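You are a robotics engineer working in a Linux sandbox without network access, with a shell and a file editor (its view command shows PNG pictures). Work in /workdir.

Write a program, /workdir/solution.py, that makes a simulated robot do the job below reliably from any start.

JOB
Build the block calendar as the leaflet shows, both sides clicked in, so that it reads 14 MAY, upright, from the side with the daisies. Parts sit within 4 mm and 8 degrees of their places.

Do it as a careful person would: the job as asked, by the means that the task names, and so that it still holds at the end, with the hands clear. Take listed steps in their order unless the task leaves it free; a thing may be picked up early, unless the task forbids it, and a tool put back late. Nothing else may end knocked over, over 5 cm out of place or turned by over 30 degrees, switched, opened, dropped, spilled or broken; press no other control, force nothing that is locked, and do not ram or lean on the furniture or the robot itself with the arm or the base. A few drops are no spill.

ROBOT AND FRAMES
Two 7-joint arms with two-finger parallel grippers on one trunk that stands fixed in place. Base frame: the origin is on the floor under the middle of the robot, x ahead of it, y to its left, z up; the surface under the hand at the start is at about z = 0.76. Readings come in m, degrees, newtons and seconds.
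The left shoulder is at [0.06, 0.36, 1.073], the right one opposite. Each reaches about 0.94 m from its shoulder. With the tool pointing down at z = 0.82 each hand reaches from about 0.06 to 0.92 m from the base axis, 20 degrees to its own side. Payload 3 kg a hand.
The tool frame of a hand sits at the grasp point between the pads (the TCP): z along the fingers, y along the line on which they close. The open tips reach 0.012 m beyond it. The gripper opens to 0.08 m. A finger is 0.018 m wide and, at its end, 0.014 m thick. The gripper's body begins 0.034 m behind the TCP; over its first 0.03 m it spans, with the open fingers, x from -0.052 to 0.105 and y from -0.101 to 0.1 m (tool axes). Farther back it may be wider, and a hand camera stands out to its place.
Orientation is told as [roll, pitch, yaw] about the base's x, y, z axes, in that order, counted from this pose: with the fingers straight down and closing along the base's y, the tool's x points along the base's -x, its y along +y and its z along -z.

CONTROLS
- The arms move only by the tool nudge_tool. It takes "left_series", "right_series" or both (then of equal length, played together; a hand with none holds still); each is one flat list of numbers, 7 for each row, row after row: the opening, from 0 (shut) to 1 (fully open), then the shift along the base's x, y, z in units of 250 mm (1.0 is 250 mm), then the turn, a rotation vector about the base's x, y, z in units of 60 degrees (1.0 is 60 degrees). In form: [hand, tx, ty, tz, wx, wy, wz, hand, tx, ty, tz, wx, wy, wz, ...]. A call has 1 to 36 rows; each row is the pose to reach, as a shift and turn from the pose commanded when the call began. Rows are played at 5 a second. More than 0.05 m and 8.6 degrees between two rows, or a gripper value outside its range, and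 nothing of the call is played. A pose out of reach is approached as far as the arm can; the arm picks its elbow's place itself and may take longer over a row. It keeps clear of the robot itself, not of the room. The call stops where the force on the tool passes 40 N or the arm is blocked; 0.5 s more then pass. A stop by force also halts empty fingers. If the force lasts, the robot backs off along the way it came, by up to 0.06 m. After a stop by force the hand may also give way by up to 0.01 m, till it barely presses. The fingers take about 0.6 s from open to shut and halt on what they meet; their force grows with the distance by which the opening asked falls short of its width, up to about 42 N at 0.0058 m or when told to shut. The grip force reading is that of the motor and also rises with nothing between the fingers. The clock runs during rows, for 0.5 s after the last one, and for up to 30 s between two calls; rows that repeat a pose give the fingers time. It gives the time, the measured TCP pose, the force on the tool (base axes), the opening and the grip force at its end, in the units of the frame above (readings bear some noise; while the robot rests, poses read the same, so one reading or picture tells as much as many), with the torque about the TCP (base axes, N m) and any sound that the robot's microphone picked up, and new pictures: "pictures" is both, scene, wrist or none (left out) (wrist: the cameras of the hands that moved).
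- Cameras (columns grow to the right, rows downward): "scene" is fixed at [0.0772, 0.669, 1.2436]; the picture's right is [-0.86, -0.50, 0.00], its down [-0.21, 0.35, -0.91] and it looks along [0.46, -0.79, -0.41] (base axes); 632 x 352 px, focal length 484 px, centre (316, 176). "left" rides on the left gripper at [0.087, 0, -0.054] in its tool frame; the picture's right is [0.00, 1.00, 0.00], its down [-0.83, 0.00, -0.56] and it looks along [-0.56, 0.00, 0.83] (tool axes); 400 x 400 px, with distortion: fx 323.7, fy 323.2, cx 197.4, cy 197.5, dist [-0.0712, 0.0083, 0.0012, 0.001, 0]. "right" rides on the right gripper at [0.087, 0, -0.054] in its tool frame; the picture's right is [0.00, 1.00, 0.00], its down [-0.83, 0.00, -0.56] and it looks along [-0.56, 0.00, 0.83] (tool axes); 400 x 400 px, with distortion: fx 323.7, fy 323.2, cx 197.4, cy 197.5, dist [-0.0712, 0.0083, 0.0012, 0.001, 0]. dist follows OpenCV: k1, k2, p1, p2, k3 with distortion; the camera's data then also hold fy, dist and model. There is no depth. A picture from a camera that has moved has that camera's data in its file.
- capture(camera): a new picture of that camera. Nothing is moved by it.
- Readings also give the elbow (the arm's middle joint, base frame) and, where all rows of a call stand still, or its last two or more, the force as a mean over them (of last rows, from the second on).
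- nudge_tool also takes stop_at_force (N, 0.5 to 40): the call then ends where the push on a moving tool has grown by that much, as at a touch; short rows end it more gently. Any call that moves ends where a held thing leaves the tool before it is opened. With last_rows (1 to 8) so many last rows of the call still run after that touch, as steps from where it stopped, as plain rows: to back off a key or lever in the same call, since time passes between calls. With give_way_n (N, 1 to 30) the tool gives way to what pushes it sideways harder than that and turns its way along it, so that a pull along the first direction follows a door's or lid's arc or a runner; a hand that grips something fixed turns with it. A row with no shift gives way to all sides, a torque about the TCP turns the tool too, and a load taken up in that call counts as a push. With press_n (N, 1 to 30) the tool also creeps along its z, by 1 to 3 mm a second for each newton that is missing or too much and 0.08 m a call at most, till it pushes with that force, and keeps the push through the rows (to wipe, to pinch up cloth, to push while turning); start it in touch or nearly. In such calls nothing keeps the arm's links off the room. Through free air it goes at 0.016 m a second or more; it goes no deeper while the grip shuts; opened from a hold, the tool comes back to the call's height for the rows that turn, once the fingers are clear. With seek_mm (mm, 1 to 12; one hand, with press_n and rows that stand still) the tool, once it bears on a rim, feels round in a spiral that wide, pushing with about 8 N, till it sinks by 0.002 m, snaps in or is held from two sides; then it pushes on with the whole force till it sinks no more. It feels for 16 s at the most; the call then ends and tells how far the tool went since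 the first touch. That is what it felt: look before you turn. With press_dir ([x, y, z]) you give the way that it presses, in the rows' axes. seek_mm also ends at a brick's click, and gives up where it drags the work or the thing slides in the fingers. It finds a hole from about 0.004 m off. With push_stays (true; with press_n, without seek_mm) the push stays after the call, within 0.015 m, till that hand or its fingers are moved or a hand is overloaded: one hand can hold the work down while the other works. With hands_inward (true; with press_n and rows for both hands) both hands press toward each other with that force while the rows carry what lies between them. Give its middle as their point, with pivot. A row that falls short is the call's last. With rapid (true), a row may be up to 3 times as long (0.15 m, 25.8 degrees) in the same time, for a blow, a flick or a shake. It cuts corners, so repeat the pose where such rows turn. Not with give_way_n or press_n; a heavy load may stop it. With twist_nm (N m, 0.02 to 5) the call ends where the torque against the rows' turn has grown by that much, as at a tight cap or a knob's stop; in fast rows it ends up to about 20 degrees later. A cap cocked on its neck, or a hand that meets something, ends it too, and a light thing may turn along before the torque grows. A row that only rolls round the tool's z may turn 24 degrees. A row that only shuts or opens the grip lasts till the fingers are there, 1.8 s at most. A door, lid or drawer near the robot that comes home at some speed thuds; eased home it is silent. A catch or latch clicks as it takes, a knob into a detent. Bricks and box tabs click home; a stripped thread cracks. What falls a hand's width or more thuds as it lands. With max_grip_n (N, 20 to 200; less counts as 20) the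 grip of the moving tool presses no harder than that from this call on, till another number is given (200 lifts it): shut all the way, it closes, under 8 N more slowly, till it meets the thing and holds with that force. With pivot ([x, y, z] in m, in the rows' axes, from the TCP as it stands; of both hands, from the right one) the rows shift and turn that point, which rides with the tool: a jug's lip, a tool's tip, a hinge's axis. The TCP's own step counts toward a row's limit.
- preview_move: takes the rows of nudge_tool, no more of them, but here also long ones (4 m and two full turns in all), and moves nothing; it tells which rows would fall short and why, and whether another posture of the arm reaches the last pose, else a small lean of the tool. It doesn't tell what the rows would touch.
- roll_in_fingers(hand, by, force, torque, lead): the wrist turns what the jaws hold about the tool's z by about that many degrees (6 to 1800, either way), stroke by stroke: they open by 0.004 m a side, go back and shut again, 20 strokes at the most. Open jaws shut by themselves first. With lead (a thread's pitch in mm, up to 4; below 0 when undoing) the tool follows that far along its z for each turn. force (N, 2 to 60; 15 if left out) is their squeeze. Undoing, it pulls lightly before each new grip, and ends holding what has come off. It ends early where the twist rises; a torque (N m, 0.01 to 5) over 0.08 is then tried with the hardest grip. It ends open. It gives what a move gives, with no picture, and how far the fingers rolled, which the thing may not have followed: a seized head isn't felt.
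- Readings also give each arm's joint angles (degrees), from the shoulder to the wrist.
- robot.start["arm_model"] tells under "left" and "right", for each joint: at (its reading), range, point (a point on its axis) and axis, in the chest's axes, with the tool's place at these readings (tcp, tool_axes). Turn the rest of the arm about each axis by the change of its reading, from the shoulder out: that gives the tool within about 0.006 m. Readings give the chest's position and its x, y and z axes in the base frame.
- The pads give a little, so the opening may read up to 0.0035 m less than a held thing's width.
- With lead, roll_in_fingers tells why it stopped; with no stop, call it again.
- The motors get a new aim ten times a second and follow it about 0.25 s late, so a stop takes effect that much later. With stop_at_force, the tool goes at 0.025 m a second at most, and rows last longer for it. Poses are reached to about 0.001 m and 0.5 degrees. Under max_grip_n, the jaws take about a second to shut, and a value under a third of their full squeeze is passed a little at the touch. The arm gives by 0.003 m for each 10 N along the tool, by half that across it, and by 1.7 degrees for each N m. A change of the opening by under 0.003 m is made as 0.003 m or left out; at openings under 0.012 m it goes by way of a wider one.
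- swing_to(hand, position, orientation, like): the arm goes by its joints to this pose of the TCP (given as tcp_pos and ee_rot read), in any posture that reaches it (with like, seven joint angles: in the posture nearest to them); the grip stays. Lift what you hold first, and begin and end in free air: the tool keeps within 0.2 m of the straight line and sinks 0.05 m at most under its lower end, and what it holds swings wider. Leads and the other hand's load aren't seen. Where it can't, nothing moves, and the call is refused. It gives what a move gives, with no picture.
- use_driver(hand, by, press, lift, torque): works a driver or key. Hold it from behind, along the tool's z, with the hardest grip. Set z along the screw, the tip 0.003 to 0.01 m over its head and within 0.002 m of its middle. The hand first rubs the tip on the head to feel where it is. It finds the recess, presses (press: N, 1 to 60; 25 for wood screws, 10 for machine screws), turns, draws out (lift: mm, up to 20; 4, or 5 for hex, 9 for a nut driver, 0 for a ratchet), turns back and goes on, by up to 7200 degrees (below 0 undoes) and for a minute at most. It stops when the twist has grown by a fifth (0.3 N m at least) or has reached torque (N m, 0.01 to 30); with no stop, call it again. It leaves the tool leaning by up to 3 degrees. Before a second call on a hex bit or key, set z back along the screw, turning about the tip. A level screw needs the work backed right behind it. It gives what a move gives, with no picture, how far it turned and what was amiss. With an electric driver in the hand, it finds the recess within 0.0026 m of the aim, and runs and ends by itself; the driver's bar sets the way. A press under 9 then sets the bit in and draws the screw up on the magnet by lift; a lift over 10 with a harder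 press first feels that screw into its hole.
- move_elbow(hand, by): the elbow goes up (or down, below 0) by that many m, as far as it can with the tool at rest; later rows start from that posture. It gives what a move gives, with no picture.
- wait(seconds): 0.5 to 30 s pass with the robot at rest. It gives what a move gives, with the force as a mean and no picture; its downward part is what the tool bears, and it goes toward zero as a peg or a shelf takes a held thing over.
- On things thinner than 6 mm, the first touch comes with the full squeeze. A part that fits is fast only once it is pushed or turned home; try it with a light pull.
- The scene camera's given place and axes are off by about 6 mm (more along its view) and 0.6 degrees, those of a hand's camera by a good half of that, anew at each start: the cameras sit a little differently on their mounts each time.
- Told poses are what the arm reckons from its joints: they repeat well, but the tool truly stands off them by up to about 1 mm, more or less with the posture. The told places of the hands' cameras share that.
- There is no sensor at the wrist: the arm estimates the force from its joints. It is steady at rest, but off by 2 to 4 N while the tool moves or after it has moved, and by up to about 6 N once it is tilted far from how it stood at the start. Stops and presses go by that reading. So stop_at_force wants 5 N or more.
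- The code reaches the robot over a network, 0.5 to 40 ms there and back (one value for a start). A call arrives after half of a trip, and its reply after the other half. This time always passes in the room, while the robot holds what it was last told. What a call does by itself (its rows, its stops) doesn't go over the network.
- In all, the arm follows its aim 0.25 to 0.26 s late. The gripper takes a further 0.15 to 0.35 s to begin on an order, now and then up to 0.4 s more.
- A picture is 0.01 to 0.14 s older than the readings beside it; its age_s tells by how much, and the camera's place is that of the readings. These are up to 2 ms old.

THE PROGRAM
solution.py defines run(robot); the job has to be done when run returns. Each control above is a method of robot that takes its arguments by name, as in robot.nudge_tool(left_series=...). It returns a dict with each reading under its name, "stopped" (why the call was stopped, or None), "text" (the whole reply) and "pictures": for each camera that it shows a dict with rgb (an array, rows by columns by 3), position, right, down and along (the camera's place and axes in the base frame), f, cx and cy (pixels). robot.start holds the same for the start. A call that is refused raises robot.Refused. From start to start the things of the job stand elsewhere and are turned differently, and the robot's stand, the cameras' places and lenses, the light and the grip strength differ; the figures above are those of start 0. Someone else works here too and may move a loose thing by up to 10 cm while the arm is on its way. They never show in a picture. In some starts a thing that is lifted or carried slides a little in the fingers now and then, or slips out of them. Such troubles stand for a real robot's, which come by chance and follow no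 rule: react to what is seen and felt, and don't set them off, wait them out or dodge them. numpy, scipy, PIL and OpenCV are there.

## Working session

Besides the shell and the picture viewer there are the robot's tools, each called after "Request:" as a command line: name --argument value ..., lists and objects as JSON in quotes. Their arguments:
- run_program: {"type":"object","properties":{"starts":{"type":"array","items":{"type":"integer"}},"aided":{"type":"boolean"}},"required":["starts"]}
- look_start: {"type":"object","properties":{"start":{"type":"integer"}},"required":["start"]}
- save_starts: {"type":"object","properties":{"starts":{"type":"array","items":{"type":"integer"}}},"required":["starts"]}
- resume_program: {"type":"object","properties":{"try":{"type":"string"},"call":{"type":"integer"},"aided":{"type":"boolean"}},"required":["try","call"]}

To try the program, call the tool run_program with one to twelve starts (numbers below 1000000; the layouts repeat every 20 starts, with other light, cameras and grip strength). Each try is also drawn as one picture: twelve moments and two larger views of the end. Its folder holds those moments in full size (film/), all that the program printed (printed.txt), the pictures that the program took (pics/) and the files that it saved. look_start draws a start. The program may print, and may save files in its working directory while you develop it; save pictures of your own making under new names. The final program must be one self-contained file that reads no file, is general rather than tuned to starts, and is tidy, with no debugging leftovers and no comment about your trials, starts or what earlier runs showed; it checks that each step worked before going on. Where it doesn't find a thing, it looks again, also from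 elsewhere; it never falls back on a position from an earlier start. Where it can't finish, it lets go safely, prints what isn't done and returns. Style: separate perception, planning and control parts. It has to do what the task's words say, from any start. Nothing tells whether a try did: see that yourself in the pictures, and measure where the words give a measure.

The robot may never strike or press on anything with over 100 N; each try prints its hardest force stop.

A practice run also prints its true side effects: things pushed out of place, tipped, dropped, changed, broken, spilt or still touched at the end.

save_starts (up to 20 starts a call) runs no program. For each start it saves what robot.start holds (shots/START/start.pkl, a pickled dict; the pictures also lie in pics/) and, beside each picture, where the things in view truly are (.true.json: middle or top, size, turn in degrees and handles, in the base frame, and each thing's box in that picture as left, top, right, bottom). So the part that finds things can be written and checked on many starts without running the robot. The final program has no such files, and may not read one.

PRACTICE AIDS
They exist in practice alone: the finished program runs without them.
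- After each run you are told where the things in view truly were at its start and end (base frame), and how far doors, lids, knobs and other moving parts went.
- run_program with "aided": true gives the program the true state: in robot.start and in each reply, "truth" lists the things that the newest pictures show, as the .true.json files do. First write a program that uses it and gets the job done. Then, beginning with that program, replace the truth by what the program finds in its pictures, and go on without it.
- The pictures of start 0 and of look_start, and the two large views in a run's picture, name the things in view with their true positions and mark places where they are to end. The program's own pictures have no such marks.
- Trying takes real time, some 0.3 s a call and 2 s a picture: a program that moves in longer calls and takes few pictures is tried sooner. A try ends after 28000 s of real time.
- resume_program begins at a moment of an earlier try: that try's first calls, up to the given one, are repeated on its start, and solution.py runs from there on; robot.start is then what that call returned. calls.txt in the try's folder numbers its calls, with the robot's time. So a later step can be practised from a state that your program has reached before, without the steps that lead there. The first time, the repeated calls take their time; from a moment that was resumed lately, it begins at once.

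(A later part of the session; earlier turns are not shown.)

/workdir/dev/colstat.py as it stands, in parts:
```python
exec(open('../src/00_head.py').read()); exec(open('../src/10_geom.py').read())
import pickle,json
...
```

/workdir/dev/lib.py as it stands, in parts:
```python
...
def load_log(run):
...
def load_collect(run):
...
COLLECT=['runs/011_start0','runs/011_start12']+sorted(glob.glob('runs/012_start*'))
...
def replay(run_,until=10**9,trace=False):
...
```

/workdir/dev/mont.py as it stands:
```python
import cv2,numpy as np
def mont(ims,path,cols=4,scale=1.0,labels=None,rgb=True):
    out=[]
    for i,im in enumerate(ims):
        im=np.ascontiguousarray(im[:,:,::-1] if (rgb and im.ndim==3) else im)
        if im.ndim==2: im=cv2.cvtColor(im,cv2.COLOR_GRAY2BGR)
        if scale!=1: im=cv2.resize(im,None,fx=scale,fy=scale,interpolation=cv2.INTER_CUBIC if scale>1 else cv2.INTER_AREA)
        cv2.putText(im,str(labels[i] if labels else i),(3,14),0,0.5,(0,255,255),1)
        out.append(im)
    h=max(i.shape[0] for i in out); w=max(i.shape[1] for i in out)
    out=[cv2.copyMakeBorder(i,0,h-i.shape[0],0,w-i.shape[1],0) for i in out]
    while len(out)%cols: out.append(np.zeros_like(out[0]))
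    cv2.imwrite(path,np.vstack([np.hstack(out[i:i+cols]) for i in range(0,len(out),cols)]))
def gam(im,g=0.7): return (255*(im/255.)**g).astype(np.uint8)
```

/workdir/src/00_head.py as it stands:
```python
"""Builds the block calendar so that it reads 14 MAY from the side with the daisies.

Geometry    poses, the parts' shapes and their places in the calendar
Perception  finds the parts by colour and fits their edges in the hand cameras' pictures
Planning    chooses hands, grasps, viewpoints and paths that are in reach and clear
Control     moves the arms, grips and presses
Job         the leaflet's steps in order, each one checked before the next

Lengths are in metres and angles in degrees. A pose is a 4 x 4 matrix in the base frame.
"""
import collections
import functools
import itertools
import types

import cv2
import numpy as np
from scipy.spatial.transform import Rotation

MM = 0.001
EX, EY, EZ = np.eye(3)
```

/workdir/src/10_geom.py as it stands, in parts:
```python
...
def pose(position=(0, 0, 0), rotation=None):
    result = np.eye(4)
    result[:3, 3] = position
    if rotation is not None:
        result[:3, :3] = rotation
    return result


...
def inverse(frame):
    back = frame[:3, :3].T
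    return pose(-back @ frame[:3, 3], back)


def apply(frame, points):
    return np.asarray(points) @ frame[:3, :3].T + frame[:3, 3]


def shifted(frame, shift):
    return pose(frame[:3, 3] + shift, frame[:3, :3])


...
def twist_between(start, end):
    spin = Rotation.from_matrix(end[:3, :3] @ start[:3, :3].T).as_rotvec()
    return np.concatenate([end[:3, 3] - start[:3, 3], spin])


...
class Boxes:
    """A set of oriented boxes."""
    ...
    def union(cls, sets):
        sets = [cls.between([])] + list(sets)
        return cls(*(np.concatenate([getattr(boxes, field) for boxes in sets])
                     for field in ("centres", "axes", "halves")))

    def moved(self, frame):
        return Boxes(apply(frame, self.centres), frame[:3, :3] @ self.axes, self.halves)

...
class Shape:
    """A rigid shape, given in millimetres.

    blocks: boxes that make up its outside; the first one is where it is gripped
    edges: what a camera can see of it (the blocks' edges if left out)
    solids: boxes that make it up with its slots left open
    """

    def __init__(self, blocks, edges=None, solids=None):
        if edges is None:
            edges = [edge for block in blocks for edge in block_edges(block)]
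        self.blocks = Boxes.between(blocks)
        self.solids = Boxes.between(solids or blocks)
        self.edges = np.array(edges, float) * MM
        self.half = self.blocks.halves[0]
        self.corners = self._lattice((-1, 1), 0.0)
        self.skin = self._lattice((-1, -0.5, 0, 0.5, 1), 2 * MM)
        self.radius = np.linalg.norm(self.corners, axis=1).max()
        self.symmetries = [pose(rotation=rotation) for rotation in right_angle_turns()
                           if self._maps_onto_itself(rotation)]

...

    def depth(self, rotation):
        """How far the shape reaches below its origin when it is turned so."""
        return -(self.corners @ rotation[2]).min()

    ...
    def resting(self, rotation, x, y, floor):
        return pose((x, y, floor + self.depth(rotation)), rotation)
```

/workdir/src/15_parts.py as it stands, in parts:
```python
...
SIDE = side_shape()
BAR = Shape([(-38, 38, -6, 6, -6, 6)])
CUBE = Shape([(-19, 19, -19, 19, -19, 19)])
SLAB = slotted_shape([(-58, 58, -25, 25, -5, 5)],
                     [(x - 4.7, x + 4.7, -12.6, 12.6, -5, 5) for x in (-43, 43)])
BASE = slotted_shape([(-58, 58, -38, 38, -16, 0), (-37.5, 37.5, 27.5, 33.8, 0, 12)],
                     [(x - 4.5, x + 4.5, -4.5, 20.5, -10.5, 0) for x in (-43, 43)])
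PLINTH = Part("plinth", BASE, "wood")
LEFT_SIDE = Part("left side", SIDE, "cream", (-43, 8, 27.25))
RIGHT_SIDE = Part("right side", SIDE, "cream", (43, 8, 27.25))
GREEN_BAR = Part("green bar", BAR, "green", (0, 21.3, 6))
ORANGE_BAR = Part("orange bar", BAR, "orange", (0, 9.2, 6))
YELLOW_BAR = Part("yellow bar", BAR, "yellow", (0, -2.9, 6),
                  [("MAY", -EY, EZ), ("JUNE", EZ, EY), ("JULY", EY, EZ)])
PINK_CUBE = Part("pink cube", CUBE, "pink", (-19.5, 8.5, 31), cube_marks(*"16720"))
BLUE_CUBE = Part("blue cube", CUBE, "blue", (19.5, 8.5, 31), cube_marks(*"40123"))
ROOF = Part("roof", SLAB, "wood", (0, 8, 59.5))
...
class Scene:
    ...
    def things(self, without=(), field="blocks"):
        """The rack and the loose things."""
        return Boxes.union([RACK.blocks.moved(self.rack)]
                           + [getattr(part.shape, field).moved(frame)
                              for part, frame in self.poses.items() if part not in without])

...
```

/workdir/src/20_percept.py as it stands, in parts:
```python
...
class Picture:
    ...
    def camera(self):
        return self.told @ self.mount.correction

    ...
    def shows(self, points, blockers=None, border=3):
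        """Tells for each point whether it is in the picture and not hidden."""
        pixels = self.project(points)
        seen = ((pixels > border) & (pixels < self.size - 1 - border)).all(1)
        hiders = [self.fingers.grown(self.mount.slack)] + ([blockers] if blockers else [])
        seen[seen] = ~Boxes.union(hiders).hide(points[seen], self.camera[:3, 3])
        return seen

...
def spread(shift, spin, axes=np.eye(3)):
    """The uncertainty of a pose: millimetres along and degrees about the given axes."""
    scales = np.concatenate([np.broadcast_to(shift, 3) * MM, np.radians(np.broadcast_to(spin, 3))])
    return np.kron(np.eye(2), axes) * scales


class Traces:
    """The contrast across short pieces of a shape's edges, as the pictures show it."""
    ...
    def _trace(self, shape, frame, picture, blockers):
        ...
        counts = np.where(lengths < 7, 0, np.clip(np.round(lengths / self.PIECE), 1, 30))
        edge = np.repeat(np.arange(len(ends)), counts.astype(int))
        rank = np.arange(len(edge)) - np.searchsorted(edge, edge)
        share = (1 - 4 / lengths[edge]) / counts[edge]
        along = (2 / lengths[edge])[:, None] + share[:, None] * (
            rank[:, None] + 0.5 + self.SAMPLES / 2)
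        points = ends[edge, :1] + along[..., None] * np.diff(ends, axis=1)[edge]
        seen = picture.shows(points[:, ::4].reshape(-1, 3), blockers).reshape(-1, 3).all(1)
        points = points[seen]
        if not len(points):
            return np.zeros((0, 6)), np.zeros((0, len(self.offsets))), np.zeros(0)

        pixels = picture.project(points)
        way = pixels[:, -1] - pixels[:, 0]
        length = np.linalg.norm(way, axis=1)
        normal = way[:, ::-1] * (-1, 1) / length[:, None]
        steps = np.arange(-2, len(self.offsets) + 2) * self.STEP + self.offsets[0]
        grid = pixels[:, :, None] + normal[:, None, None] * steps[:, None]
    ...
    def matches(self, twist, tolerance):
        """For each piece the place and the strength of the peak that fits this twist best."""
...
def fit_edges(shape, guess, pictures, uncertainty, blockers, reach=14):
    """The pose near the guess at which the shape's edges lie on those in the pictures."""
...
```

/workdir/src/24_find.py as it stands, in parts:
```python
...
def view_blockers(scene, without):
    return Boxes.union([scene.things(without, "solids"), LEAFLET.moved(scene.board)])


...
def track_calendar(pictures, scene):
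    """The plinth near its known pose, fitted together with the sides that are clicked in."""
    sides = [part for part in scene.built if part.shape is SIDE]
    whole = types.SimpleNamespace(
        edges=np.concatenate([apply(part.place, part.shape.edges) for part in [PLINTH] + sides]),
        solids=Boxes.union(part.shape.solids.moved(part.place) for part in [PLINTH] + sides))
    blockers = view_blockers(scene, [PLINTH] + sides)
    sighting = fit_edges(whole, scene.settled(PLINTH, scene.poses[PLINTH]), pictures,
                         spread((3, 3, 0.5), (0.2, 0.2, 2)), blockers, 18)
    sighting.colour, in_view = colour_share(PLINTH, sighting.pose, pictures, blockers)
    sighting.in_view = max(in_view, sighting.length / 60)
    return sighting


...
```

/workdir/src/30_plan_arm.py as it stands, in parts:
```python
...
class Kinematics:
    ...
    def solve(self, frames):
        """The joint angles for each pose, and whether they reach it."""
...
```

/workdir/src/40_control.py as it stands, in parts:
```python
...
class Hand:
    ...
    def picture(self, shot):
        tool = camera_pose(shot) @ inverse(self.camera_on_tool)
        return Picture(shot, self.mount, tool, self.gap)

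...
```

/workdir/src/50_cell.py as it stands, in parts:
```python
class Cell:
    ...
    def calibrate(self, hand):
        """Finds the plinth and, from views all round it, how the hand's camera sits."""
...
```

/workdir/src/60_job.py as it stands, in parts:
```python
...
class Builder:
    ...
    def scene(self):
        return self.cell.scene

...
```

```bash
cd /workdir && python3 - <<'E'
s=open('src/10_geom.py').read()
s=s.replace('''    solids: boxes that make it up with its slots left open
    """

    def __init__(self, blocks, edges=None, solids=None):
''','''    solids: boxes that make it up with its slots left open
    rounding: the radius of a plain block's edges
    """

    def __init__(self, blocks, edges=None, solids=None, rounding=0.0):
''')
s=s.replace('''        self.edges = np.array(edges, float) * MM
''','''        self.edges, self.rounding = np.array(edges, float) * MM, rounding * MM
''')
s=s.replace('''    def depth(self, rotation):''','''    def edge_insets(self, eye):
        """For each edge, from where it would be if it were sharp to where the eye sees it."""
        middles, ways = self.edges.mean(1), self.edges[:, 1] - self.edges[:, 0]
        outward = np.sign(middles) * (ways == 0)
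        rim = np.cross(ways, eye - middles)
        rim *= (np.sign((rim * outward).sum(1)) / np.linalg.norm(rim, axis=1))[:, None]
        outline = (rim * outward >= 0).all(1)[:, None]
        return self.rounding * (np.where(outline, rim, outward / np.sqrt(2)) - outward)

    def depth(self, rotation):''')
open('src/10_geom.py','w').write(s)
s=open('src/20_percept.py').read()
s=s.replace('''        points = points[seen]
        if not len(points):''','''        insets = shape.edge_insets(apply(inverse(frame), picture.camera[:3, 3]))
        points = (points + (insets @ frame[:3, :3].T)[edge, None])[seen]
        if not len(points):''')
open('src/20_percept.py','w').write(s)
s=open('src/24_find.py').read()
s=s.replace('''    whole = types.SimpleNamespace(
        edges=np.concatenate([apply(part.place, part.shape.edges) for part in [PLINTH] + sides]),
        solids=Boxes.union(part.shape.solids.moved(part.place) for part in [PLINTH] + sides))
''','''    whole = copy.copy(BASE)
    whole.edges = np.concatenate([apply(part.place, part.shape.edges) for part in [PLINTH] + sides])
    whole.solids = Boxes.union(part.shape.solids.moved(part.place) for part in [PLINTH] + sides)
''')
open('src/24_find.py','w').write(s)
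s=open('src/00_head.py').read()
s=s.replace('import types\n','').replace('import collections\n','import collections\nimport copy\n')
open('src/00_head.py','w').write(s)
E
cat > /tmp/a.py <<'E'
exec(open('dev/lib.py').read())
cases=[]
for run_ in COLLECT:
    H,pics,sc,truth=load_collect(run_)
    for h in H:
        C=[p for t,hh,p in pics if hh==h and 'calib' in t]
        pl=H[h].mount.calibrate(C,sc)
        P=[p for t,hh,p in pics if hh==h and p.camera[2,3]<1.0]
        for part in (PINK_CUBE,BLUE_CUBE,GREEN_BAR,ORANGE_BAR,YELLOW_BAR):
            if part not in sc.poses: continue
            bl=view_blockers(sc,[part])
            PP=[p for p in P if p.shows(apply(sc.poses[part],part.shape.corners),bl).mean()>.9 and np.linalg.norm(p.camera[:3,3]-sc.poses[part][:3,3])<.24]
            if len(PP)>=2: cases.append((part,sc.poses[part],PP,bl,pl[2,3]-.016))
print(len(cases))
def score(shape,cs):
    out=[];dz=[]
    for part,T,PP,bl,fl in cs:
        g=shape.resting(T[:3,:3],*T[:2,3],fl)
        f=fit_edges(shape,g,PP,spread((2,2,.3),(.1,.1,2)),bl,8)
        tr=Traces(shape,f.pose,PP,bl,4); pl,st=tr.matches(np.zeros(6),1.0)
        out.append((np.minimum(pl**2,1.5)*st*tr.weights).sum()/(st*tr.weights).sum()); dz.append((f.pose[2,3]-g[2,3])*1000)
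    return '%.3f/%.1f'%(np.sqrt(np.mean(out)),np.median(dz))
cs=[c for c in cases if c[0].shape is CUBE][:14]
for h in (18.75,19,19.25):
    print(h,[(r,score(Shape([(-h,h,-h,h,-h,h)],rounding=r),cs)) for r in (0,.8,1.2,1.6,2.2)])
cs=[c for c in cases if c[0].shape is BAR][:16]
for L,h in ((38,5.9),(38,6),(38,6.15),(38,6.3),(37.7,6),(38.3,6)):
    print(L,h,[(r,score(Shape([(-L,L,-h,h,-h,h)],rounding=r),cs)) for r in (0,.5,1,1.5)])
E
python3 /tmp/a.py
```

```text
12
18.75 [(0, '0.445/0.1'), (0.8, '0.556/0.2'), (1.2, '0.658/0.1'), (1.6, '0.725/0.1'), (2.2, '0.818/0.0')]
19 [(0, '0.529/-0.2'), (0.8, '0.375/-0.1'), (1.2, '0.383/-0.0'), (1.6, '0.445/-0.0'), (2.2, '0.611/-0.1')]
19.25 [(0, '0.805/-0.4'), (0.8, '0.649/-0.5'), (1.2, '0.539/-0.4'), (1.6, '0.463/-0.4'), (2.2, '0.445/-0.2')]
38 5.9 [(0, '0.726/0.2'), (0.5, '0.782/0.1'), (1, '0.797/0.1'), (1.5, '0.789/0.1')]
38 6 [(0, '0.619/0.2'), (0.5, '0.756/0.2'), (1, '0.791/0.1'), (1.5, '0.797/0.1')]
38 6.15 [(0, '0.502/0.1'), (0.5, '0.585/0.2'), (1, '0.736/0.1'), (1.5, '0.786/0.1')]
38 6.3 [(0, '0.538/-0.0'), (0.5, '0.497/0.1'), (1, '0.557/0.1'), (1.5, '0.711/0.1')]
37.7 6 [(0, '0.649/0.2'), (0.5, '0.783/0.1'), (1, '0.804/0.1'), (1.5, '0.803/0.1')]
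38.3 6 [(0, '0.632/0.1'), (0.5, '0.743/0.0'), (1, '0.775/0.1'), (1.5, '0.782/0.1')]
```

```bash
cd /workdir && cat > dev/dims.py <<'E'
exec(open('dev/lib.py').read())
def edge_residuals(shape,cs,unc):
    """mean outward residual (mm) per model edge after a joint fit"""
    acc=collections.defaultdict(list)
    for T,PP,bl in cs:
        f=fit_edges(shape,T,PP,unc,bl,8)
        for i,e in enumerate(shape.edges):
            one=copy.copy(shape); one.edges=e[None]
            tr=Traces(one,f.pose,PP,bl,5)
            if not len(tr.weights): continue
            pl,st=tr.matches(np.zeros(6),2.0); sl=tr.slopes[:,:3]@f.pose[:3,:3]*MM
            for a,b,c in zip(sl,pl,st*tr.weights):
                if c>.3 and abs(b)<4: acc[i].append(np.r_[a,b])
    for i,v in sorted(acc.items()):
        v=np.array(v); e=shape.edges[i]*1000; ax=np.abs(e[1]-e[0])<1e-6
        if ax.sum()!=2 or len(v)<6: continue
        A=v[:,:3][:,ax]; w=np.ones(len(v))
        for _ in range(5):
            N=A.T@(A*w[:,None])+np.eye(2)*.5; x=np.linalg.solve(N,A.T@(w*v[:,3])); w=1/(1+((v[:,3]-A@x)/.7)**2)
        sg=np.sqrt(np.diag(np.linalg.inv(N)))
        print('  ',' '.join('%s=%.2f%+.2f(%.2f)'%(n,c,d,s) for n,c,d,s in zip(np.array(list('xyz'))[ax],e[0][ax],x,sg)),'n',len(v))
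E
cat > /tmp/a.py <<'E'
exec(open('dev/dims.py').read())
cs=collections.defaultdict(list)
for run_ in COLLECT:
    H,pics,sc,truth=load_collect(run_)
    for h in H:
        C=[p for t,hh,p in pics if hh==h and 'calib' in t]
        pl=H[h].mount.calibrate(C,sc)
        P=[p for t,hh,p in pics if hh==h and p.camera[2,3]<1.0]
        cs[PLINTH].append((pl,C,view_blockers(sc,[PLINTH])))
        for part in (ROOF,GREEN_BAR,ORANGE_BAR,YELLOW_BAR):
            if part not in sc.poses: continue
            bl=view_blockers(sc,[part])
            PP=[p for p in P if p.shows(apply(sc.poses[part],part.shape.corners),bl).mean()>.8 and np.linalg.norm(p.camera[:3,3]-sc.poses[part][:3,3])<.27]
            T=sc.poses[part]
            if len(PP)>=2: cs[part.shape].append((part.shape.resting(T[:3,:3],*T[:2,3],pl[2,3]-.016),PP,bl))
print('plinth');edge_residuals(BASE,cs[PLINTH][:10],spread((2,2,.5),(.1,.1,2)))
print('roof',len(cs[SLAB]));edge_residuals(SLAB,cs[SLAB],spread((2,2,.3),(.1,.1,2)))
print('bar',len(cs[BAR]));edge_residuals(Shape([(-38,38,-6.25,6.25,-6.25,6.25)],rounding=.7),[(shifted(T,.00025*EZ),a,b) for T,a,b in cs[BAR]],spread((2,2,.3),(.1,.1,2)))
E
python3 /tmp/a.py
```

```text
plinth
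   x=-58.00-0.11(0.07) z=-16.00+1.11(0.24) n 127
   y=-38.00-0.17(0.05) z=-16.00+1.14(0.14) n 448
   x=58.00+0.12(0.07) z=-16.00+0.88(0.21) n 227
   y=38.00+0.29(0.06) z=-16.00+1.42(0.27) n 274
   x=-58.00-0.06(0.02) z=0.00+0.12(0.05) n 695
   y=-38.00-0.01(0.02) z=0.00-0.14(0.04) n 1057
   x=58.00+0.11(0.02) z=0.00+0.06(0.04) n 710
   y=38.00-0.16(0.02) z=0.00+0.25(0.07) n 654
   x=-58.00-0.04(0.16) y=-38.00+0.35(0.15) n 34
   x=58.00-0.02(0.12) y=-38.00+0.26(0.13) n 50
   x=58.00-0.18(0.13) y=38.00-0.11(0.10) n 39
   x=-58.00+0.04(0.13) y=38.00-0.14(0.14) n 38
   x=-37.50-0.08(0.19) z=0.00+0.74(0.48) n 18
   y=27.50+0.35(0.07) z=0.00-0.63(0.14) n 442
   x=37.50-0.17(0.45) z=0.00+0.04(0.81) n 16
   y=33.80+0.50(0.09) z=0.00+1.26(0.29) n 180
   x=-37.50+0.17(0.08) z=12.00-0.04(0.17) n 54
   y=27.50-0.09(0.02) z=12.00-0.23(0.05) n 687
   x=37.50-0.08(0.08) z=12.00-0.10(0.16) n 50
   y=33.80+0.13(0.03) z=12.00-0.04(0.06) n 680
   x=-37.50+0.09(0.14) y=27.50+0.15(0.17) n 40
   x=37.50-0.06(0.14) y=27.50+0.13(0.13) n 48
   x=37.50-0.11(0.15) y=33.80+0.08(0.11) n 32
   x=-37.50+0.01(0.13) y=33.80-0.23(0.16) n 33
   x=-47.50-0.24(0.15) z=-10.50-1.14(0.49) n 80
   y=-4.50+0.03(0.31) z=-10.50-1.07(0.84) n 7
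   x=-38.50+0.62(0.13) z=-10.50-2.73(0.42) n 54
   y=20.50-0.09(0.33) z=-10.50+0.48(0.61) n 9
   x=-47.50+0.29(0.04) z=0.00-0.09(0.10) n 224
   y=-4.50+0.20(0.07) z=0.00-0.18(0.15) n 75
   x=-38.50+0.01(0.04) z=0.00+0.07(0.09) n 223
   y=20.50-0.11(0.07) z=0.00-0.19(0.15) n 76
   x=-47.50+0.34(0.35) y=-4.50-0.23(0.48) n 6
   x=-38.50+0.00(0.26) y=-4.50+0.10(0.49) n 8
   x=-38.50+0.47(0.29) y=20.50-0.23(0.51) n 11
   x=-47.50+0.03(0.30) y=20.50+0.43(0.34) n 20
   x=38.50-0.77(0.20) z=-10.50-1.67(0.44) n 51
   x=47.50-0.62(0.17) z=-10.50+0.61(0.42) n 91
   y=20.50+0.12(0.51) z=-10.50+0.20(0.80) n 8
   x=38.50+0.05(0.04) z=0.00+0.00(0.08) n 222
   y=-4.50+0.15(0.07) z=0.00+0.02(0.15) n 71
   x=47.50-0.25(0.04) z=0.00-0.02(0.08) n 227
   y=20.50-0.14(0.07) z=0.00-0.20(0.16) n 75
   x=38.50-0.75(0.69) y=-4.50-0.47(0.62) n 8
   x=47.50+0.58(0.37) y=-4.50-0.50(0.37) n 10
   x=47.50-0.81(0.40) y=20.50-0.22(0.35) n 20
   x=38.50-0.62(0.33) y=20.50+0.82(0.56) n 8
roof 3
   x=58.00-0.45(0.23) z=-5.00-0.69(0.81) n 11
   y=25.00+0.58(0.40) z=-5.00+1.25(0.54) n 63
   x=-58.00+0.01(0.25) z=5.00+0.02(0.38) n 26
   y=-25.00+0.06(0.16) z=5.00+0.03(0.20) n 73
   x=58.00-0.00(0.10) z=5.00-0.21(0.34) n 30
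   y=25.00+0.13(0.11) z=5.00+0.07(0.18) n 81
   x=-47.70-0.18(0.56) z=-5.00-0.00(1.18) n 7
   x=-47.70+0.24(0.30) z=5.00-0.30(0.52) n 15
   x=-38.30+0.02(0.25) z=5.00+0.18(0.47) n 15
   x=38.30+0.02(0.22) z=-5.00-0.22(1.21) n 7
   x=47.70+0.08(0.24) z=-5.00+0.08(1.01) n 7
   x=38.30+0.09(0.15) z=5.00-0.12(0.49) n 16
   y=-12.60+0.12(0.36) z=5.00-0.10(0.53) n 7
   x=47.70-0.29(0.16) z=5.00+0.16(0.45) n 16
   y=12.60-0.04(0.30) z=5.00-0.01(0.56) n 7
bar 18
   x=-38.00-0.03(0.27) z=-6.25+0.22(0.58) n 13
   y=-6.25+0.04(0.09) z=-6.25-0.05(0.16) n 215
   x=38.00-0.14(0.23) z=-6.25-0.51(0.38) n 28
   y=6.25-0.15(0.09) z=-6.25-0.08(0.21) n 132
   x=-38.00-0.22(0.10) z=6.25+0.02(0.17) n 67
   y=-6.25-0.21(0.04) z=6.25+0.03(0.06) n 387
   x=38.00+0.18(0.08) z=6.25+0.05(0.15) n 70
   y=6.25+0.22(0.04) z=6.25-0.01(0.06) n 382
   x=-38.00-0.16(0.19) y=-6.25+0.11(0.20) n 31
   x=38.00-0.10(0.15) y=-6.25-0.11(0.15) n 35
   x=38.00+0.00(0.21) y=6.25-0.09(0.17) n 26
   x=-38.00+0.13(0.23) y=6.25+0.09(0.25) n 19
```

```bash
cd /workdir && cat > /tmp/a.py <<'E'
exec(open('dev/dims.py').read())
pics=[]; held=[]
_tc=track_calendar
def track_calendar(p,scene):
    if len(p)==1 and len(scene.built)==2 and p[0].mount is BUILDER.cell.hands[1].mount: pics.append((p[0],view_blockers(scene,[PLINTH,LEFT_SIDE,RIGHT_SIDE,ORANGE_BAR])))
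    return _tc(p,scene)
BAR.__init__([(-38,38,-6,6,-6,6)])
b=replay('runs/015_start19',240); sc=b.scene; print(len(pics))
import pickle
PP=[p for p,_ in pics]
pl=fit_edges(BASE,sc.poses[PLINTH],PP,spread(1,1),sc.things([PLINTH,ORANGE_BAR],'solids'),6).pose
for side in (LEFT_SIDE,RIGHT_SIDE):
    bl=view_blockers(sc,[side,ORANGE_BAR])
    f=fit_edges(SIDE,pl@side.place,PP,spread(1,1),bl,6); print(side.name,fmt(twist_between(side.place,inverse(pl)@f.pose)))
    edge_residuals(SIDE,[(pl@side.place,PP,bl)],spread((1,1,.01),1))
E
python3 /tmp/a.py | grep -v "^Trying\|^The"
```

```text
end at 240
20
left side   0.4  -0.2   0.5   0.1   0.1   0.3
   x=-4.00+0.16(1.29) y=21.00+0.10(0.14) n 18
   x=-4.00+0.39(0.32) z=27.25+0.85(0.69) n 16
   x=-4.00+0.02(1.13) y=12.00-0.05(0.26) n 8
   x=-4.00+0.37(0.09) z=40.25+0.79(0.14) n 56
   x=-4.00-0.01(1.40) y=-12.00-0.05(0.28) n 6
   x=-4.00+0.20(0.22) z=27.25+0.67(0.25) n 12
   x=-4.00+0.40(0.74) y=-21.00-0.16(0.12) n 40
   x=4.00-0.58(0.33) y=21.00+0.26(0.12) n 46
   x=4.00-0.08(0.16) z=27.25+0.04(0.34) n 22
   x=4.00-0.89(0.35) y=12.00+0.40(0.11) n 21
   x=4.00+0.17(0.08) z=40.25+0.45(0.13) n 57
   x=4.00+0.04(0.26) y=-12.00+0.05(0.16) n 14
   x=4.00-0.06(0.16) z=27.25+0.25(0.25) n 20
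   x=4.00+0.10(0.13) y=-21.00+0.08(0.09) n 79
   y=21.00+0.06(0.10) z=27.25+0.30(0.38) n 19
   y=12.00+0.12(0.17) z=27.25+0.17(1.36) n 13
   y=12.00+0.43(0.19) z=38.90-0.23(1.36) n 13
   y=10.70+0.85(0.23) z=40.25+0.05(0.42) n 8
   y=-10.70-0.10(0.22) z=40.25+0.03(0.68) n 17
   y=-21.00-0.44(0.27) z=27.25-0.48(0.73) n 17
right side   0.0  -0.1   0.4   0.0  -0.0   0.1
   x=-4.00+0.45(0.41) y=21.00-0.18(0.12) n 18
   x=-4.00-0.16(0.25) z=27.25+0.63(0.71) n 18
   x=-4.00+0.03(0.52) y=12.00-0.24(0.15) n 8
   x=-4.00-0.06(0.04) z=40.25+0.32(0.06) n 85
   x=-4.00+0.25(0.24) y=-12.00-0.10(0.12) n 24
   x=-4.00-0.07(0.09) z=27.25+0.34(0.14) n 27
   x=-4.00+0.09(0.14) y=-21.00-0.04(0.06) n 87
   x=4.00+0.01(0.12) y=21.00-0.01(0.11) n 66
   x=4.00-0.03(0.09) z=27.25+0.66(0.18) n 19
   x=4.00-0.11(0.24) y=12.00-0.03(0.18) n 13
   x=4.00-0.04(0.04) z=40.25+0.49(0.05) n 82
   x=4.00+0.05(1.26) y=-12.00-0.06(0.56) n 15
   x=4.00-0.14(0.10) z=27.25+0.61(0.15) n 24
   x=4.00+1.47(0.70) y=-21.00-0.31(0.18) n 57
   y=21.00+0.07(0.10) z=27.25-0.13(0.93) n 16
   y=12.00+0.11(0.16) z=27.25+0.19(1.35) n 14
   y=12.00+0.28(0.19) z=38.90+0.20(1.36) n 15
   y=10.70-0.24(0.08) z=40.25+0.28(0.18) n 23
   y=-10.70+0.08(0.12) z=40.25+0.69(0.36) n 20
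   y=-12.00+0.01(0.53) z=38.90+0.29(1.25) n 11
   y=-12.00+0.08(0.45) z=27.25+0.14(1.31) n 12
   y=-21.00+0.11(0.06) z=27.25+0.44(0.22) n 30
```

```bash
cd /workdir && cat > /tmp/a.py <<'E'
exec(open('dev/lib.py').read())
start,calls=load_log('runs/015_start19')
for name,n,k,rep in calls:
    if n in (60,65,119): print(n,{a:b for a,b in k.items() if 'series' not in a},rep['text'][:900],'\n')
for name,n,k,rep in calls:
    if name=='nudge_tool' and n<70: 
        h='left' if 'left_series' in k else 'right'
        if h=='left': print(n,len(k[h+'_series'])//7,rep['t'],rep[h+'_tcp_pos'],rep[h+'_ee_rot'],np.round(rep[h+'_joint angles']).astype(int),rep[h+'_elbow'])
print(start['arm_model']['left']['range'])
E
python3 /tmp/a.py
```

```text
60 {'press_n': 10, 'press_dir': [0, 0, -1], 'seek_mm': 3} t: 136.9
left_tcp_pos: [0.6824, 0.0203, 0.8366]
left_ee_rot: [0.4, 0.2, 179.1]
left_force: [-4.7, -3.9, 8.6]
left_mean force: [-1.13, -0.43, 7.63]
left_moment: [-0.04, -0.03, -0.05]
left_finger_gap: 0.008
left_grasp_force: 35.2
left_joint angles: [-10.0, 60.7, 52.4, 84.6, -52.0, 60.7, -126.7]
left_elbow: [0.3669, 0.3479, 1.1841]
right_tcp_pos: [0.4195, -0.5197, 1.0498]
right_ee_rot: [0.0, -0.1, -0.2]
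right_force: [-2.2, 1.8, 1.1]
right_mean force: [-0.39, 1.19, -0.04]
right_moment: [-0.17, -0.24, 0.01]
right_finger_gap: 0.08
right_grasp_force: 0.1
right_joint angles: [-41.2, -26.8, 16.5, 148.1, 8.7, 57.9, -30.8]
right_elbow: [0.021, -0.295, 1.391]
left joints allow a turn about the tool's z of: [90.0, -290.0]
the left tool went since the first touch: [-0.0003, 0.0032, -0.0002]
chest position: [-0.0003, -0.0002, 1.073]
chest axes: [[1.0, 0.0, 0.0003], [0.0, 1.0, 0.0001], [-0.0003, -0.0001 

65 {} t: 146.3
left_tcp_pos: [0.6831, 0.0225, 0.8793]
left_ee_rot: [0.0, 0.2, -179.8]
left_force: [-0.4, 1.5, -1.6]
left_moment: [-0.16, 0.06, -0.05]
left_finger_gap: 0.024
left_grasp_force: 0.1
left_joint angles: [-10.9, 56.4, 53.8, 85.1, -48.8, 63.6, -126.8]
left_elbow: [0.358, 0.3491, 1.2071]
right_tcp_pos: [0.4198, -0.5194, 1.0497]
right_ee_rot: [0.0, -0.1, -0.2]
right_force: [-0.1, 0.5, 0.2]
right_moment: [-0.05, -0.04, -0.11]
right_finger_gap: 0.08
right_grasp_force: 0.0
right_joint angles: [-41.2, -26.8, 16.5, 148.1, 8.7, 57.9, -30.8]
right_elbow: [0.021, -0.295, 1.391]
left joints allow a turn about the tool's z of: [80.0, -290.0]
chest position: [-0.0001, -0.0001, 1.0729]
chest axes: [[1.0, 0.0, 0.0], [0.0, 1.0, 0.0], [0.0, 0.0, 1.0]] 

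119 {'press_n': 10, 'press_dir': [0, 0, -1], 'seek_mm': 3} t: 258.7
left_tcp_pos: [0.684, 0.1043, 0.8349]
left_ee_rot: [0.1, -0.1, 0.3]
left_force: [-1.0, 0.0, 0.8]
left_mean force: [-2.37, -0.52, 5.47]
left_moment: [0.28, -0.16, 0.1]
left_finger_gap: 0.008
left_grasp_force: 34.8
left_joint angles: [9.2, 40.4, 14.8, 97.4, -13.9, 43.9, 31.0]
left_elbow: [0.3191, 0.297, 1.2621]
right_tcp_pos: [0.4199, -0.5199, 1.05]
right_ee_rot: [0.1, 0.0, 0.1]
right_force: [0.6, -0.3, 0.0]
right_mean force: [0.51, 0.33, 0.68]
right_moment: [-0.13, -0.13, 0.18]
right_finger_gap: 0.08
right_grasp_force: 0.0
right_joint angles: [-31.5, -25.9, 7.2, 148.1, 3.8, 57.6, -27.1]
right_elbow: [0.011, -0.3182, 1.3932]
left joints allow a turn about the tool's z of: [260.0, -120.0]
the left tool went since the first touch: [-0.0001, -0.001, -0.0081]
chest position: [-0.0001, -0.0001, 1.0729]
chest axes: [[1.0, 0.0, 0.0], [0.0, 1.0, 0.0], [0.0, 0.0, 1.0]]
heard: snap
stopped  

1 8 2.1 [0.5799, 0.1999, 1.1396] [-0.2, 17.8, 0.1] [ 4  9 12 95  3 93 16] [0.1853, 0.3339, 1.3729]
6 7 9.5 [0.5683, 0.2715, 1.0133] [-0.1, 0.2, 0.0] [  1  -1   8 129   0  52  10] [0.134, 0.346, 1.391]
8 8 11.7 [0.5691, 0.1011, 1.0134] [0.0, 0.2, 0.0] [ 11   8  16 118  -3  55  29] [0.174, 0.3142, 1.375]
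10 18 17.0 [0.6701, 0.1072, 0.8582] [0.3, 24.9, 89.9] [  8  34  12 107  30  36  84] [0.2981, 0.3079, 1.2901]
12 13 20.2 [0.6934, 0.1078, 0.8538] [-20.2, 25.1, 29.9] [-3 43 22 94 22 51 33] [0.333, 0.342, 1.2509]
14 13 23.3 [0.6297, 0.0597, 0.9005] [0.1, -15.0, 0.2] [ 23  24   5 116 -20  28  44] [0.2458, 0.2729, 1.327]
16 20 27.8 [0.6694, 0.0131, 0.8588] [0.0, 24.9, -90.1] [ 23  52  18  71 -35  77 -40] [0.325, 0.2209, 1.2039]
18 12 30.8 [0.6168, 0.0494, 0.8534] [20.0, 24.9, -134.9] [ 15  30  13 117 -77  22 -44] [0.274, 0.283, 1.307]
20 14 34.1 [0.6827, 0.0597, 0.871] [0.2, -15.1, -180.0] [  -5   56   44   75  -29   76 -141] [0.3601, 0.3301, 1.1979]
22 14 37.4 [0.6167, 0.0695, 0.8543] [-20.0, 24.8, 134.8] [  -7   33   33  118  -90   24 -121] [0.294, 0.3431, 1.3]
24 22 42.9 [0.4855, 0.3704, 0.9844] [-6.3, 8.5, -74.0] [-25 -11  26 142  -2  56 -72] [0.0891, 0.334, 1.3971]
25 13 46.0 [0.4202, 0.52, 1.05] [0.1, 0.1, 0.0] [-44 -27  19 148  10  58 -32] [0.0249, 0.2889, 1.3902]
48 14 98.0 [0.7138, 0.2366, 0.8931] [0.2, 0.0, -0.1] [-17  37  32  99 -24  51  25] [0.3069, 0.3901, 1.2839]
50 1 99.6 [0.7138, 0.2367, 0.8931] [0.2, 0.0, -0.1] [-17  37  32  99 -24  51  25] [0.3069, 0.3901, 1.2839]
51 2 100.5 [0.7138, 0.2367, 0.8931] [0.2, 0.0, -0.1] [-17  37  32  99 -24  51  25] [0.3069, 0.3901, 1.2839]
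52 14 103.8 [0.7145, 0.2364, 0.8334] [0.1, 0.0, -0.1] [-15  43  28  99 -27  46  27] [0.3279, 0.3891, 1.2571]
53 1 105.0 [0.7145, 0.2363, 0.8334] [0.1, 0.0, -0.1] [-15  43  28  99 -27  46  27] [0.3279, 0.3891, 1.2571]
54 2 105.9 [0.7145, 0.2363, 0.8334] [0.1, 0.0, -0.1] [-15  43  28  99 -27  46  27] [0.3279, 0.3891, 1.2571]
55 10 108.4 [0.7145, 0.2373, 0.8936] [0.1, 0.0, -0.1] [-18  37  32  99 -25  51  25] [0.3081, 0.3919, 1.2831]
56 23 113.5 [0.6897, 0.062, 0.8738] [0.1, 0.0, -143.6] [-15  54  53  89 -48  61 -93] [0.3529, 0.3701, 1.2161]
57 8 115.6 [0.6831, 0.0172, 0.8691] [-0.1, 0.0, -180.0] [ -12   60   57   84  -53   65 -125] [0.3638, 0.3518, 1.1922]
59 12 119.2 [0.6831, 0.0175, 0.8436] [-0.1, 0.1, -179.9] [ -11   62   55   84  -54   63 -125] [0.368, 0.349, 1.1809]
60 3 136.9 [0.6824, 0.0203, 0.8366] [0.4, 0.2, 179.1] [ -10   61   52   85  -52   61 -127] [0.3669, 0.3479, 1.1841]
61 8 139.0 [0.6833, 0.0199, 0.8362] [0.1, 0.3, -179.9] [ -10   61   52   84  -52   61 -126] [0.367, 0.3461, 1.1831]
62 8 141.1 [0.6838, 0.0194, 0.8352] [0.2, 0.6, -179.8] [  -9   61   52   84  -52   60 -126] [0.3669, 0.3451, 1.1831]
63 1 142.9 [0.6846, 0.0197, 0.8351] [0.2, 0.7, -179.8] [  -9   60   52   84  -52   60 -126] [0.3671, 0.345, 1.184]
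64 2 143.8 [0.6846, 0.0197, 0.8351] [0.2, 0.7, -179.8] [  -9   60   52   84  -52   60 -126] [0.3671, 0.345, 1.184]
65 10 146.3 [0.6831, 0.0225, 0.8793] [0.0, 0.2, -179.8] [ -11   56   54   85  -49   64 -127] [0.358, 0.3491, 1.2071]
66 1 147.8 [0.6831, 0.0225, 0.8793] [0.0, 0.2, -179.8] [ -11   56   54   85  -49   64 -127] [0.358, 0.3491, 1.2071]
67 2 148.7 [0.6831, 0.0225, 0.8793] [0.0, 0.2, -179.8] [ -11   56   54   85  -49   64 -127] [0.358, 0.3491, 1.2071]
69 10 151.9 [0.6773, 0.2833, 0.8802] [-0.1, 15.0, 179.7] [ -47   40   55  118  -61   36 -133] [0.273, 0.4868, 1.285]
[[-164.0, 164.0], [-99.0, 99.0], [-164.0, 164.0], [6.0, 174.0], [-164.0, 164.0], [-33.0, 179.0], [-209.0, 119.0]]
```

```bash
cd /workdir && cat > /tmp/a.py <<'E'
exec(open('dev/lib.py').read())
start,calls=load_log('runs/015_start19')
for name,n,k,rep in calls:
    if n in (61,62,63,65): print(n,np.array(k['left_series']).reshape(-1,7)[-2:]*[80,250,250,250,60,60,60],rep['stopped'],rep['text'][rep['text'].index('left joints allow'):][:500],'\n')
E
python3 /tmp/a.py; sed -n 58,68p runs/015_start19/calls.txt | cut -c1-200
```

```text
61 [[0. 0. 0. 0. 0. 0. 0.]
 [0. 0. 0. 0. 0. 0. 0.]] None left joints allow a turn about the tool's z of: [90.0, -290.0]
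chest position: [-0.0005, -0.0001, 1.073]
chest axes: [[1.0, 0.0, 0.0005], [0.0, 1.0, 0.0001], [-0.0005, -0.0001, 1.0]] 

62 [[0. 0. 0. 0. 0. 0. 0.]
 [0. 0. 0. 0. 0. 0. 0.]] None left joints allow a turn about the tool's z of: [90.0, -290.0]
chest position: [-0.0008, -0.0001, 1.0731]
chest axes: [[1.0, 0.0, 0.0008], [0.0, 1.0, 0.0], [-0.0008, 0.0, 1.0]]
heard: snap 

63 [[24.  0.  0.  0.  0.  0.  0.]] None left joints allow a turn about the tool's z of: [80.0, -290.0]
chest position: [-0.0001, -0.0001, 1.0729]
chest axes: [[1.0, 0.0, 0.0], [0.0, 1.0, 0.0], [0.0, 0.0, 1.0]] 

65 [[24.     0.     0.    58.875  0.    -0.    -0.   ]
 [24.     0.     0.    60.     0.    -0.    -0.   ]] None left joints allow a turn about the tool's z of: [80.0, -290.0]
chest position: [-0.0001, -0.0001, 1.0729]
chest axes: [[1.0, 0.0, 0.0], [0.0, 1.0, 0.0], [0.0, 0.0, 1.0]] 

58 115.6 s capture
59 119.2 s nudge_tool
60 136.9 s nudge_tool
61 139.0 s nudge_tool
62 141.1 s nudge_tool
63 142.9 s nudge_tool
64 143.8 s nudge_tool
65 146.3 s nudge_tool
66 147.8 s nudge_tool
67 148.7 s nudge_tool
68 148.8 s capture
```

```bash
cd /workdir && cat > solution.py <<'E'
import numpy as np
def run(robot):
    def go(rows,**k):
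        r=robot.nudge_tool(left_series=[float(v) for row in rows for v in row],**k); print(r['t'],r['left_tcp_pos'],r['left_force'],r['left_finger_gap'],r['stopped'])
    go([[0,0,0,0,0,0,0]]*3)
    go([[.3,0,0,0,0,0,0]]*3)
    for i in range(3): go([[.3,0,0,.02,0,0,0]]*2)
    for i in range(3): go([[.3,0,0,.04*j,0,0,0] for j in (1,2,2)])
E
```

```text
(no output)
```

Request:
resume_program --try "015_start19" --call 62

```text
start 19: the program ran to its end; ended at 150 s after 8 calls; force stops 0; side effects: none; picture: runs/016_start19/film.png
truly, at the start (base frame, m): green month bar middle [0.638, -0.077, 0.772], turned -113.0 degrees; orange month bar middle [0.696, -0.249, 0.772], turned -83.0 degrees; yellow month bar middle [0.568, 0.11, 0.772], turned 10.0 degrees; pink date cube middle [0.543, 0.192, 0.785], turned -83.0 degrees; blue date cube middle [0.697, 0.335, 0.785], turned -55.0 degrees; calendar roof middle [0.57, 0.01, 0.771], turned -90.0 degrees; calendar side middle [0.715, 0.283, 0.809], turned -90.0 degrees; calendar side middle [0.715, 0.237, 0.809], turned -90.0 degrees; calendar plinth middle [0.677, 0.06, 0.78], turned -90.0 degrees; teal work board middle [0.645, 0.06, 0.77], turned -90.0 degrees
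truly, at the end (base frame, m): green month bar middle [0.638, -0.077, 0.772], turned -113.0 degrees; orange month bar middle [0.696, -0.249, 0.772], turned -83.0 degrees; yellow month bar middle [0.568, 0.11, 0.772], turned 10.0 degrees; pink date cube middle [0.543, 0.192, 0.785], turned -83.0 degrees; blue date cube middle [0.697, 0.335, 0.785], turned -55.0 degrees; calendar roof middle [0.57, 0.01, 0.771], turned -90.0 degrees; calendar side middle [0.715, 0.283, 0.809], turned -90.0 degrees; calendar side middle [0.685, 0.02, 0.811], turned 90.0 degrees; calendar plinth middle [0.677, 0.063, 0.78], turned -90.0 degrees; teal work board middle [0.645, 0.06, 0.77], turned -90.0 degrees; calendar leaflet middle [0.876, 0.059, 0.893], turned -90.0 degrees; box lid middle [0.87, -0.31, 0.857], turned -90.0 degrees; gift box middle [0.87, -0.31, 0.808], turned -90.0 degrees; top right drawer cabinet drawer middle [0.688, -0.15, 0.537], slid to 0.0 (shut 0.0, open 0.315); embosser lever middle [1.04, -0.21, 0.822], turned to -22.0 degrees (shut -22.0, open 2.0); flower sticky note pad middle [0.984, 0.312, 0.772], turned -90.0 degrees
truly, parts that move: lemon print bag clip lever turns from 0 (shut) to 20 (open) degrees: -0 at the start, -0 to -0 on the way, -0 at the end; top right drawer cabinet drawer slides from 0 (shut) to 315 (open) mm: 0 at the start, 0 to 0 on the way, 0 at the end; embosser lever turns from -22 (shut) to 2 (open) degrees: -22 at the start, -22 to -22 on the way, -22 at the end; biscuit clip lever turns from 0 (shut) to 16 (open) degrees: -0 at the start, -0 to -0 on the way, -0 at the end
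142.2 [0.684, 0.0192, 0.835] [-6.6, -1.8, 29.2] 0.008 None
144.4 [0.6849, 0.0197, 0.835] [-1.7, -1.3, 0.9] 0.024 None
145.3 [0.6831, 0.0227, 0.824] [-0.8, -0.3, 0.5] 0.024 None
146.2 [0.6832, 0.0228, 0.8291] [-0.1, 0.2, -0.5] 0.024 None
147.1 [0.6831, 0.0229, 0.8338] [-0.5, -0.2, -0.5] 0.024 None
148.2 [0.6828, 0.0225, 0.8541] [-1.3, 0.3, 0.2] 0.024 None
149.3 [0.6828, 0.0225, 0.8744] [-1.3, 0.7, 0.0] 0.024 None
150.4 [0.6825, 0.0225, 0.894] [-1.2, 0.4, 0.7] 0.024 None
```

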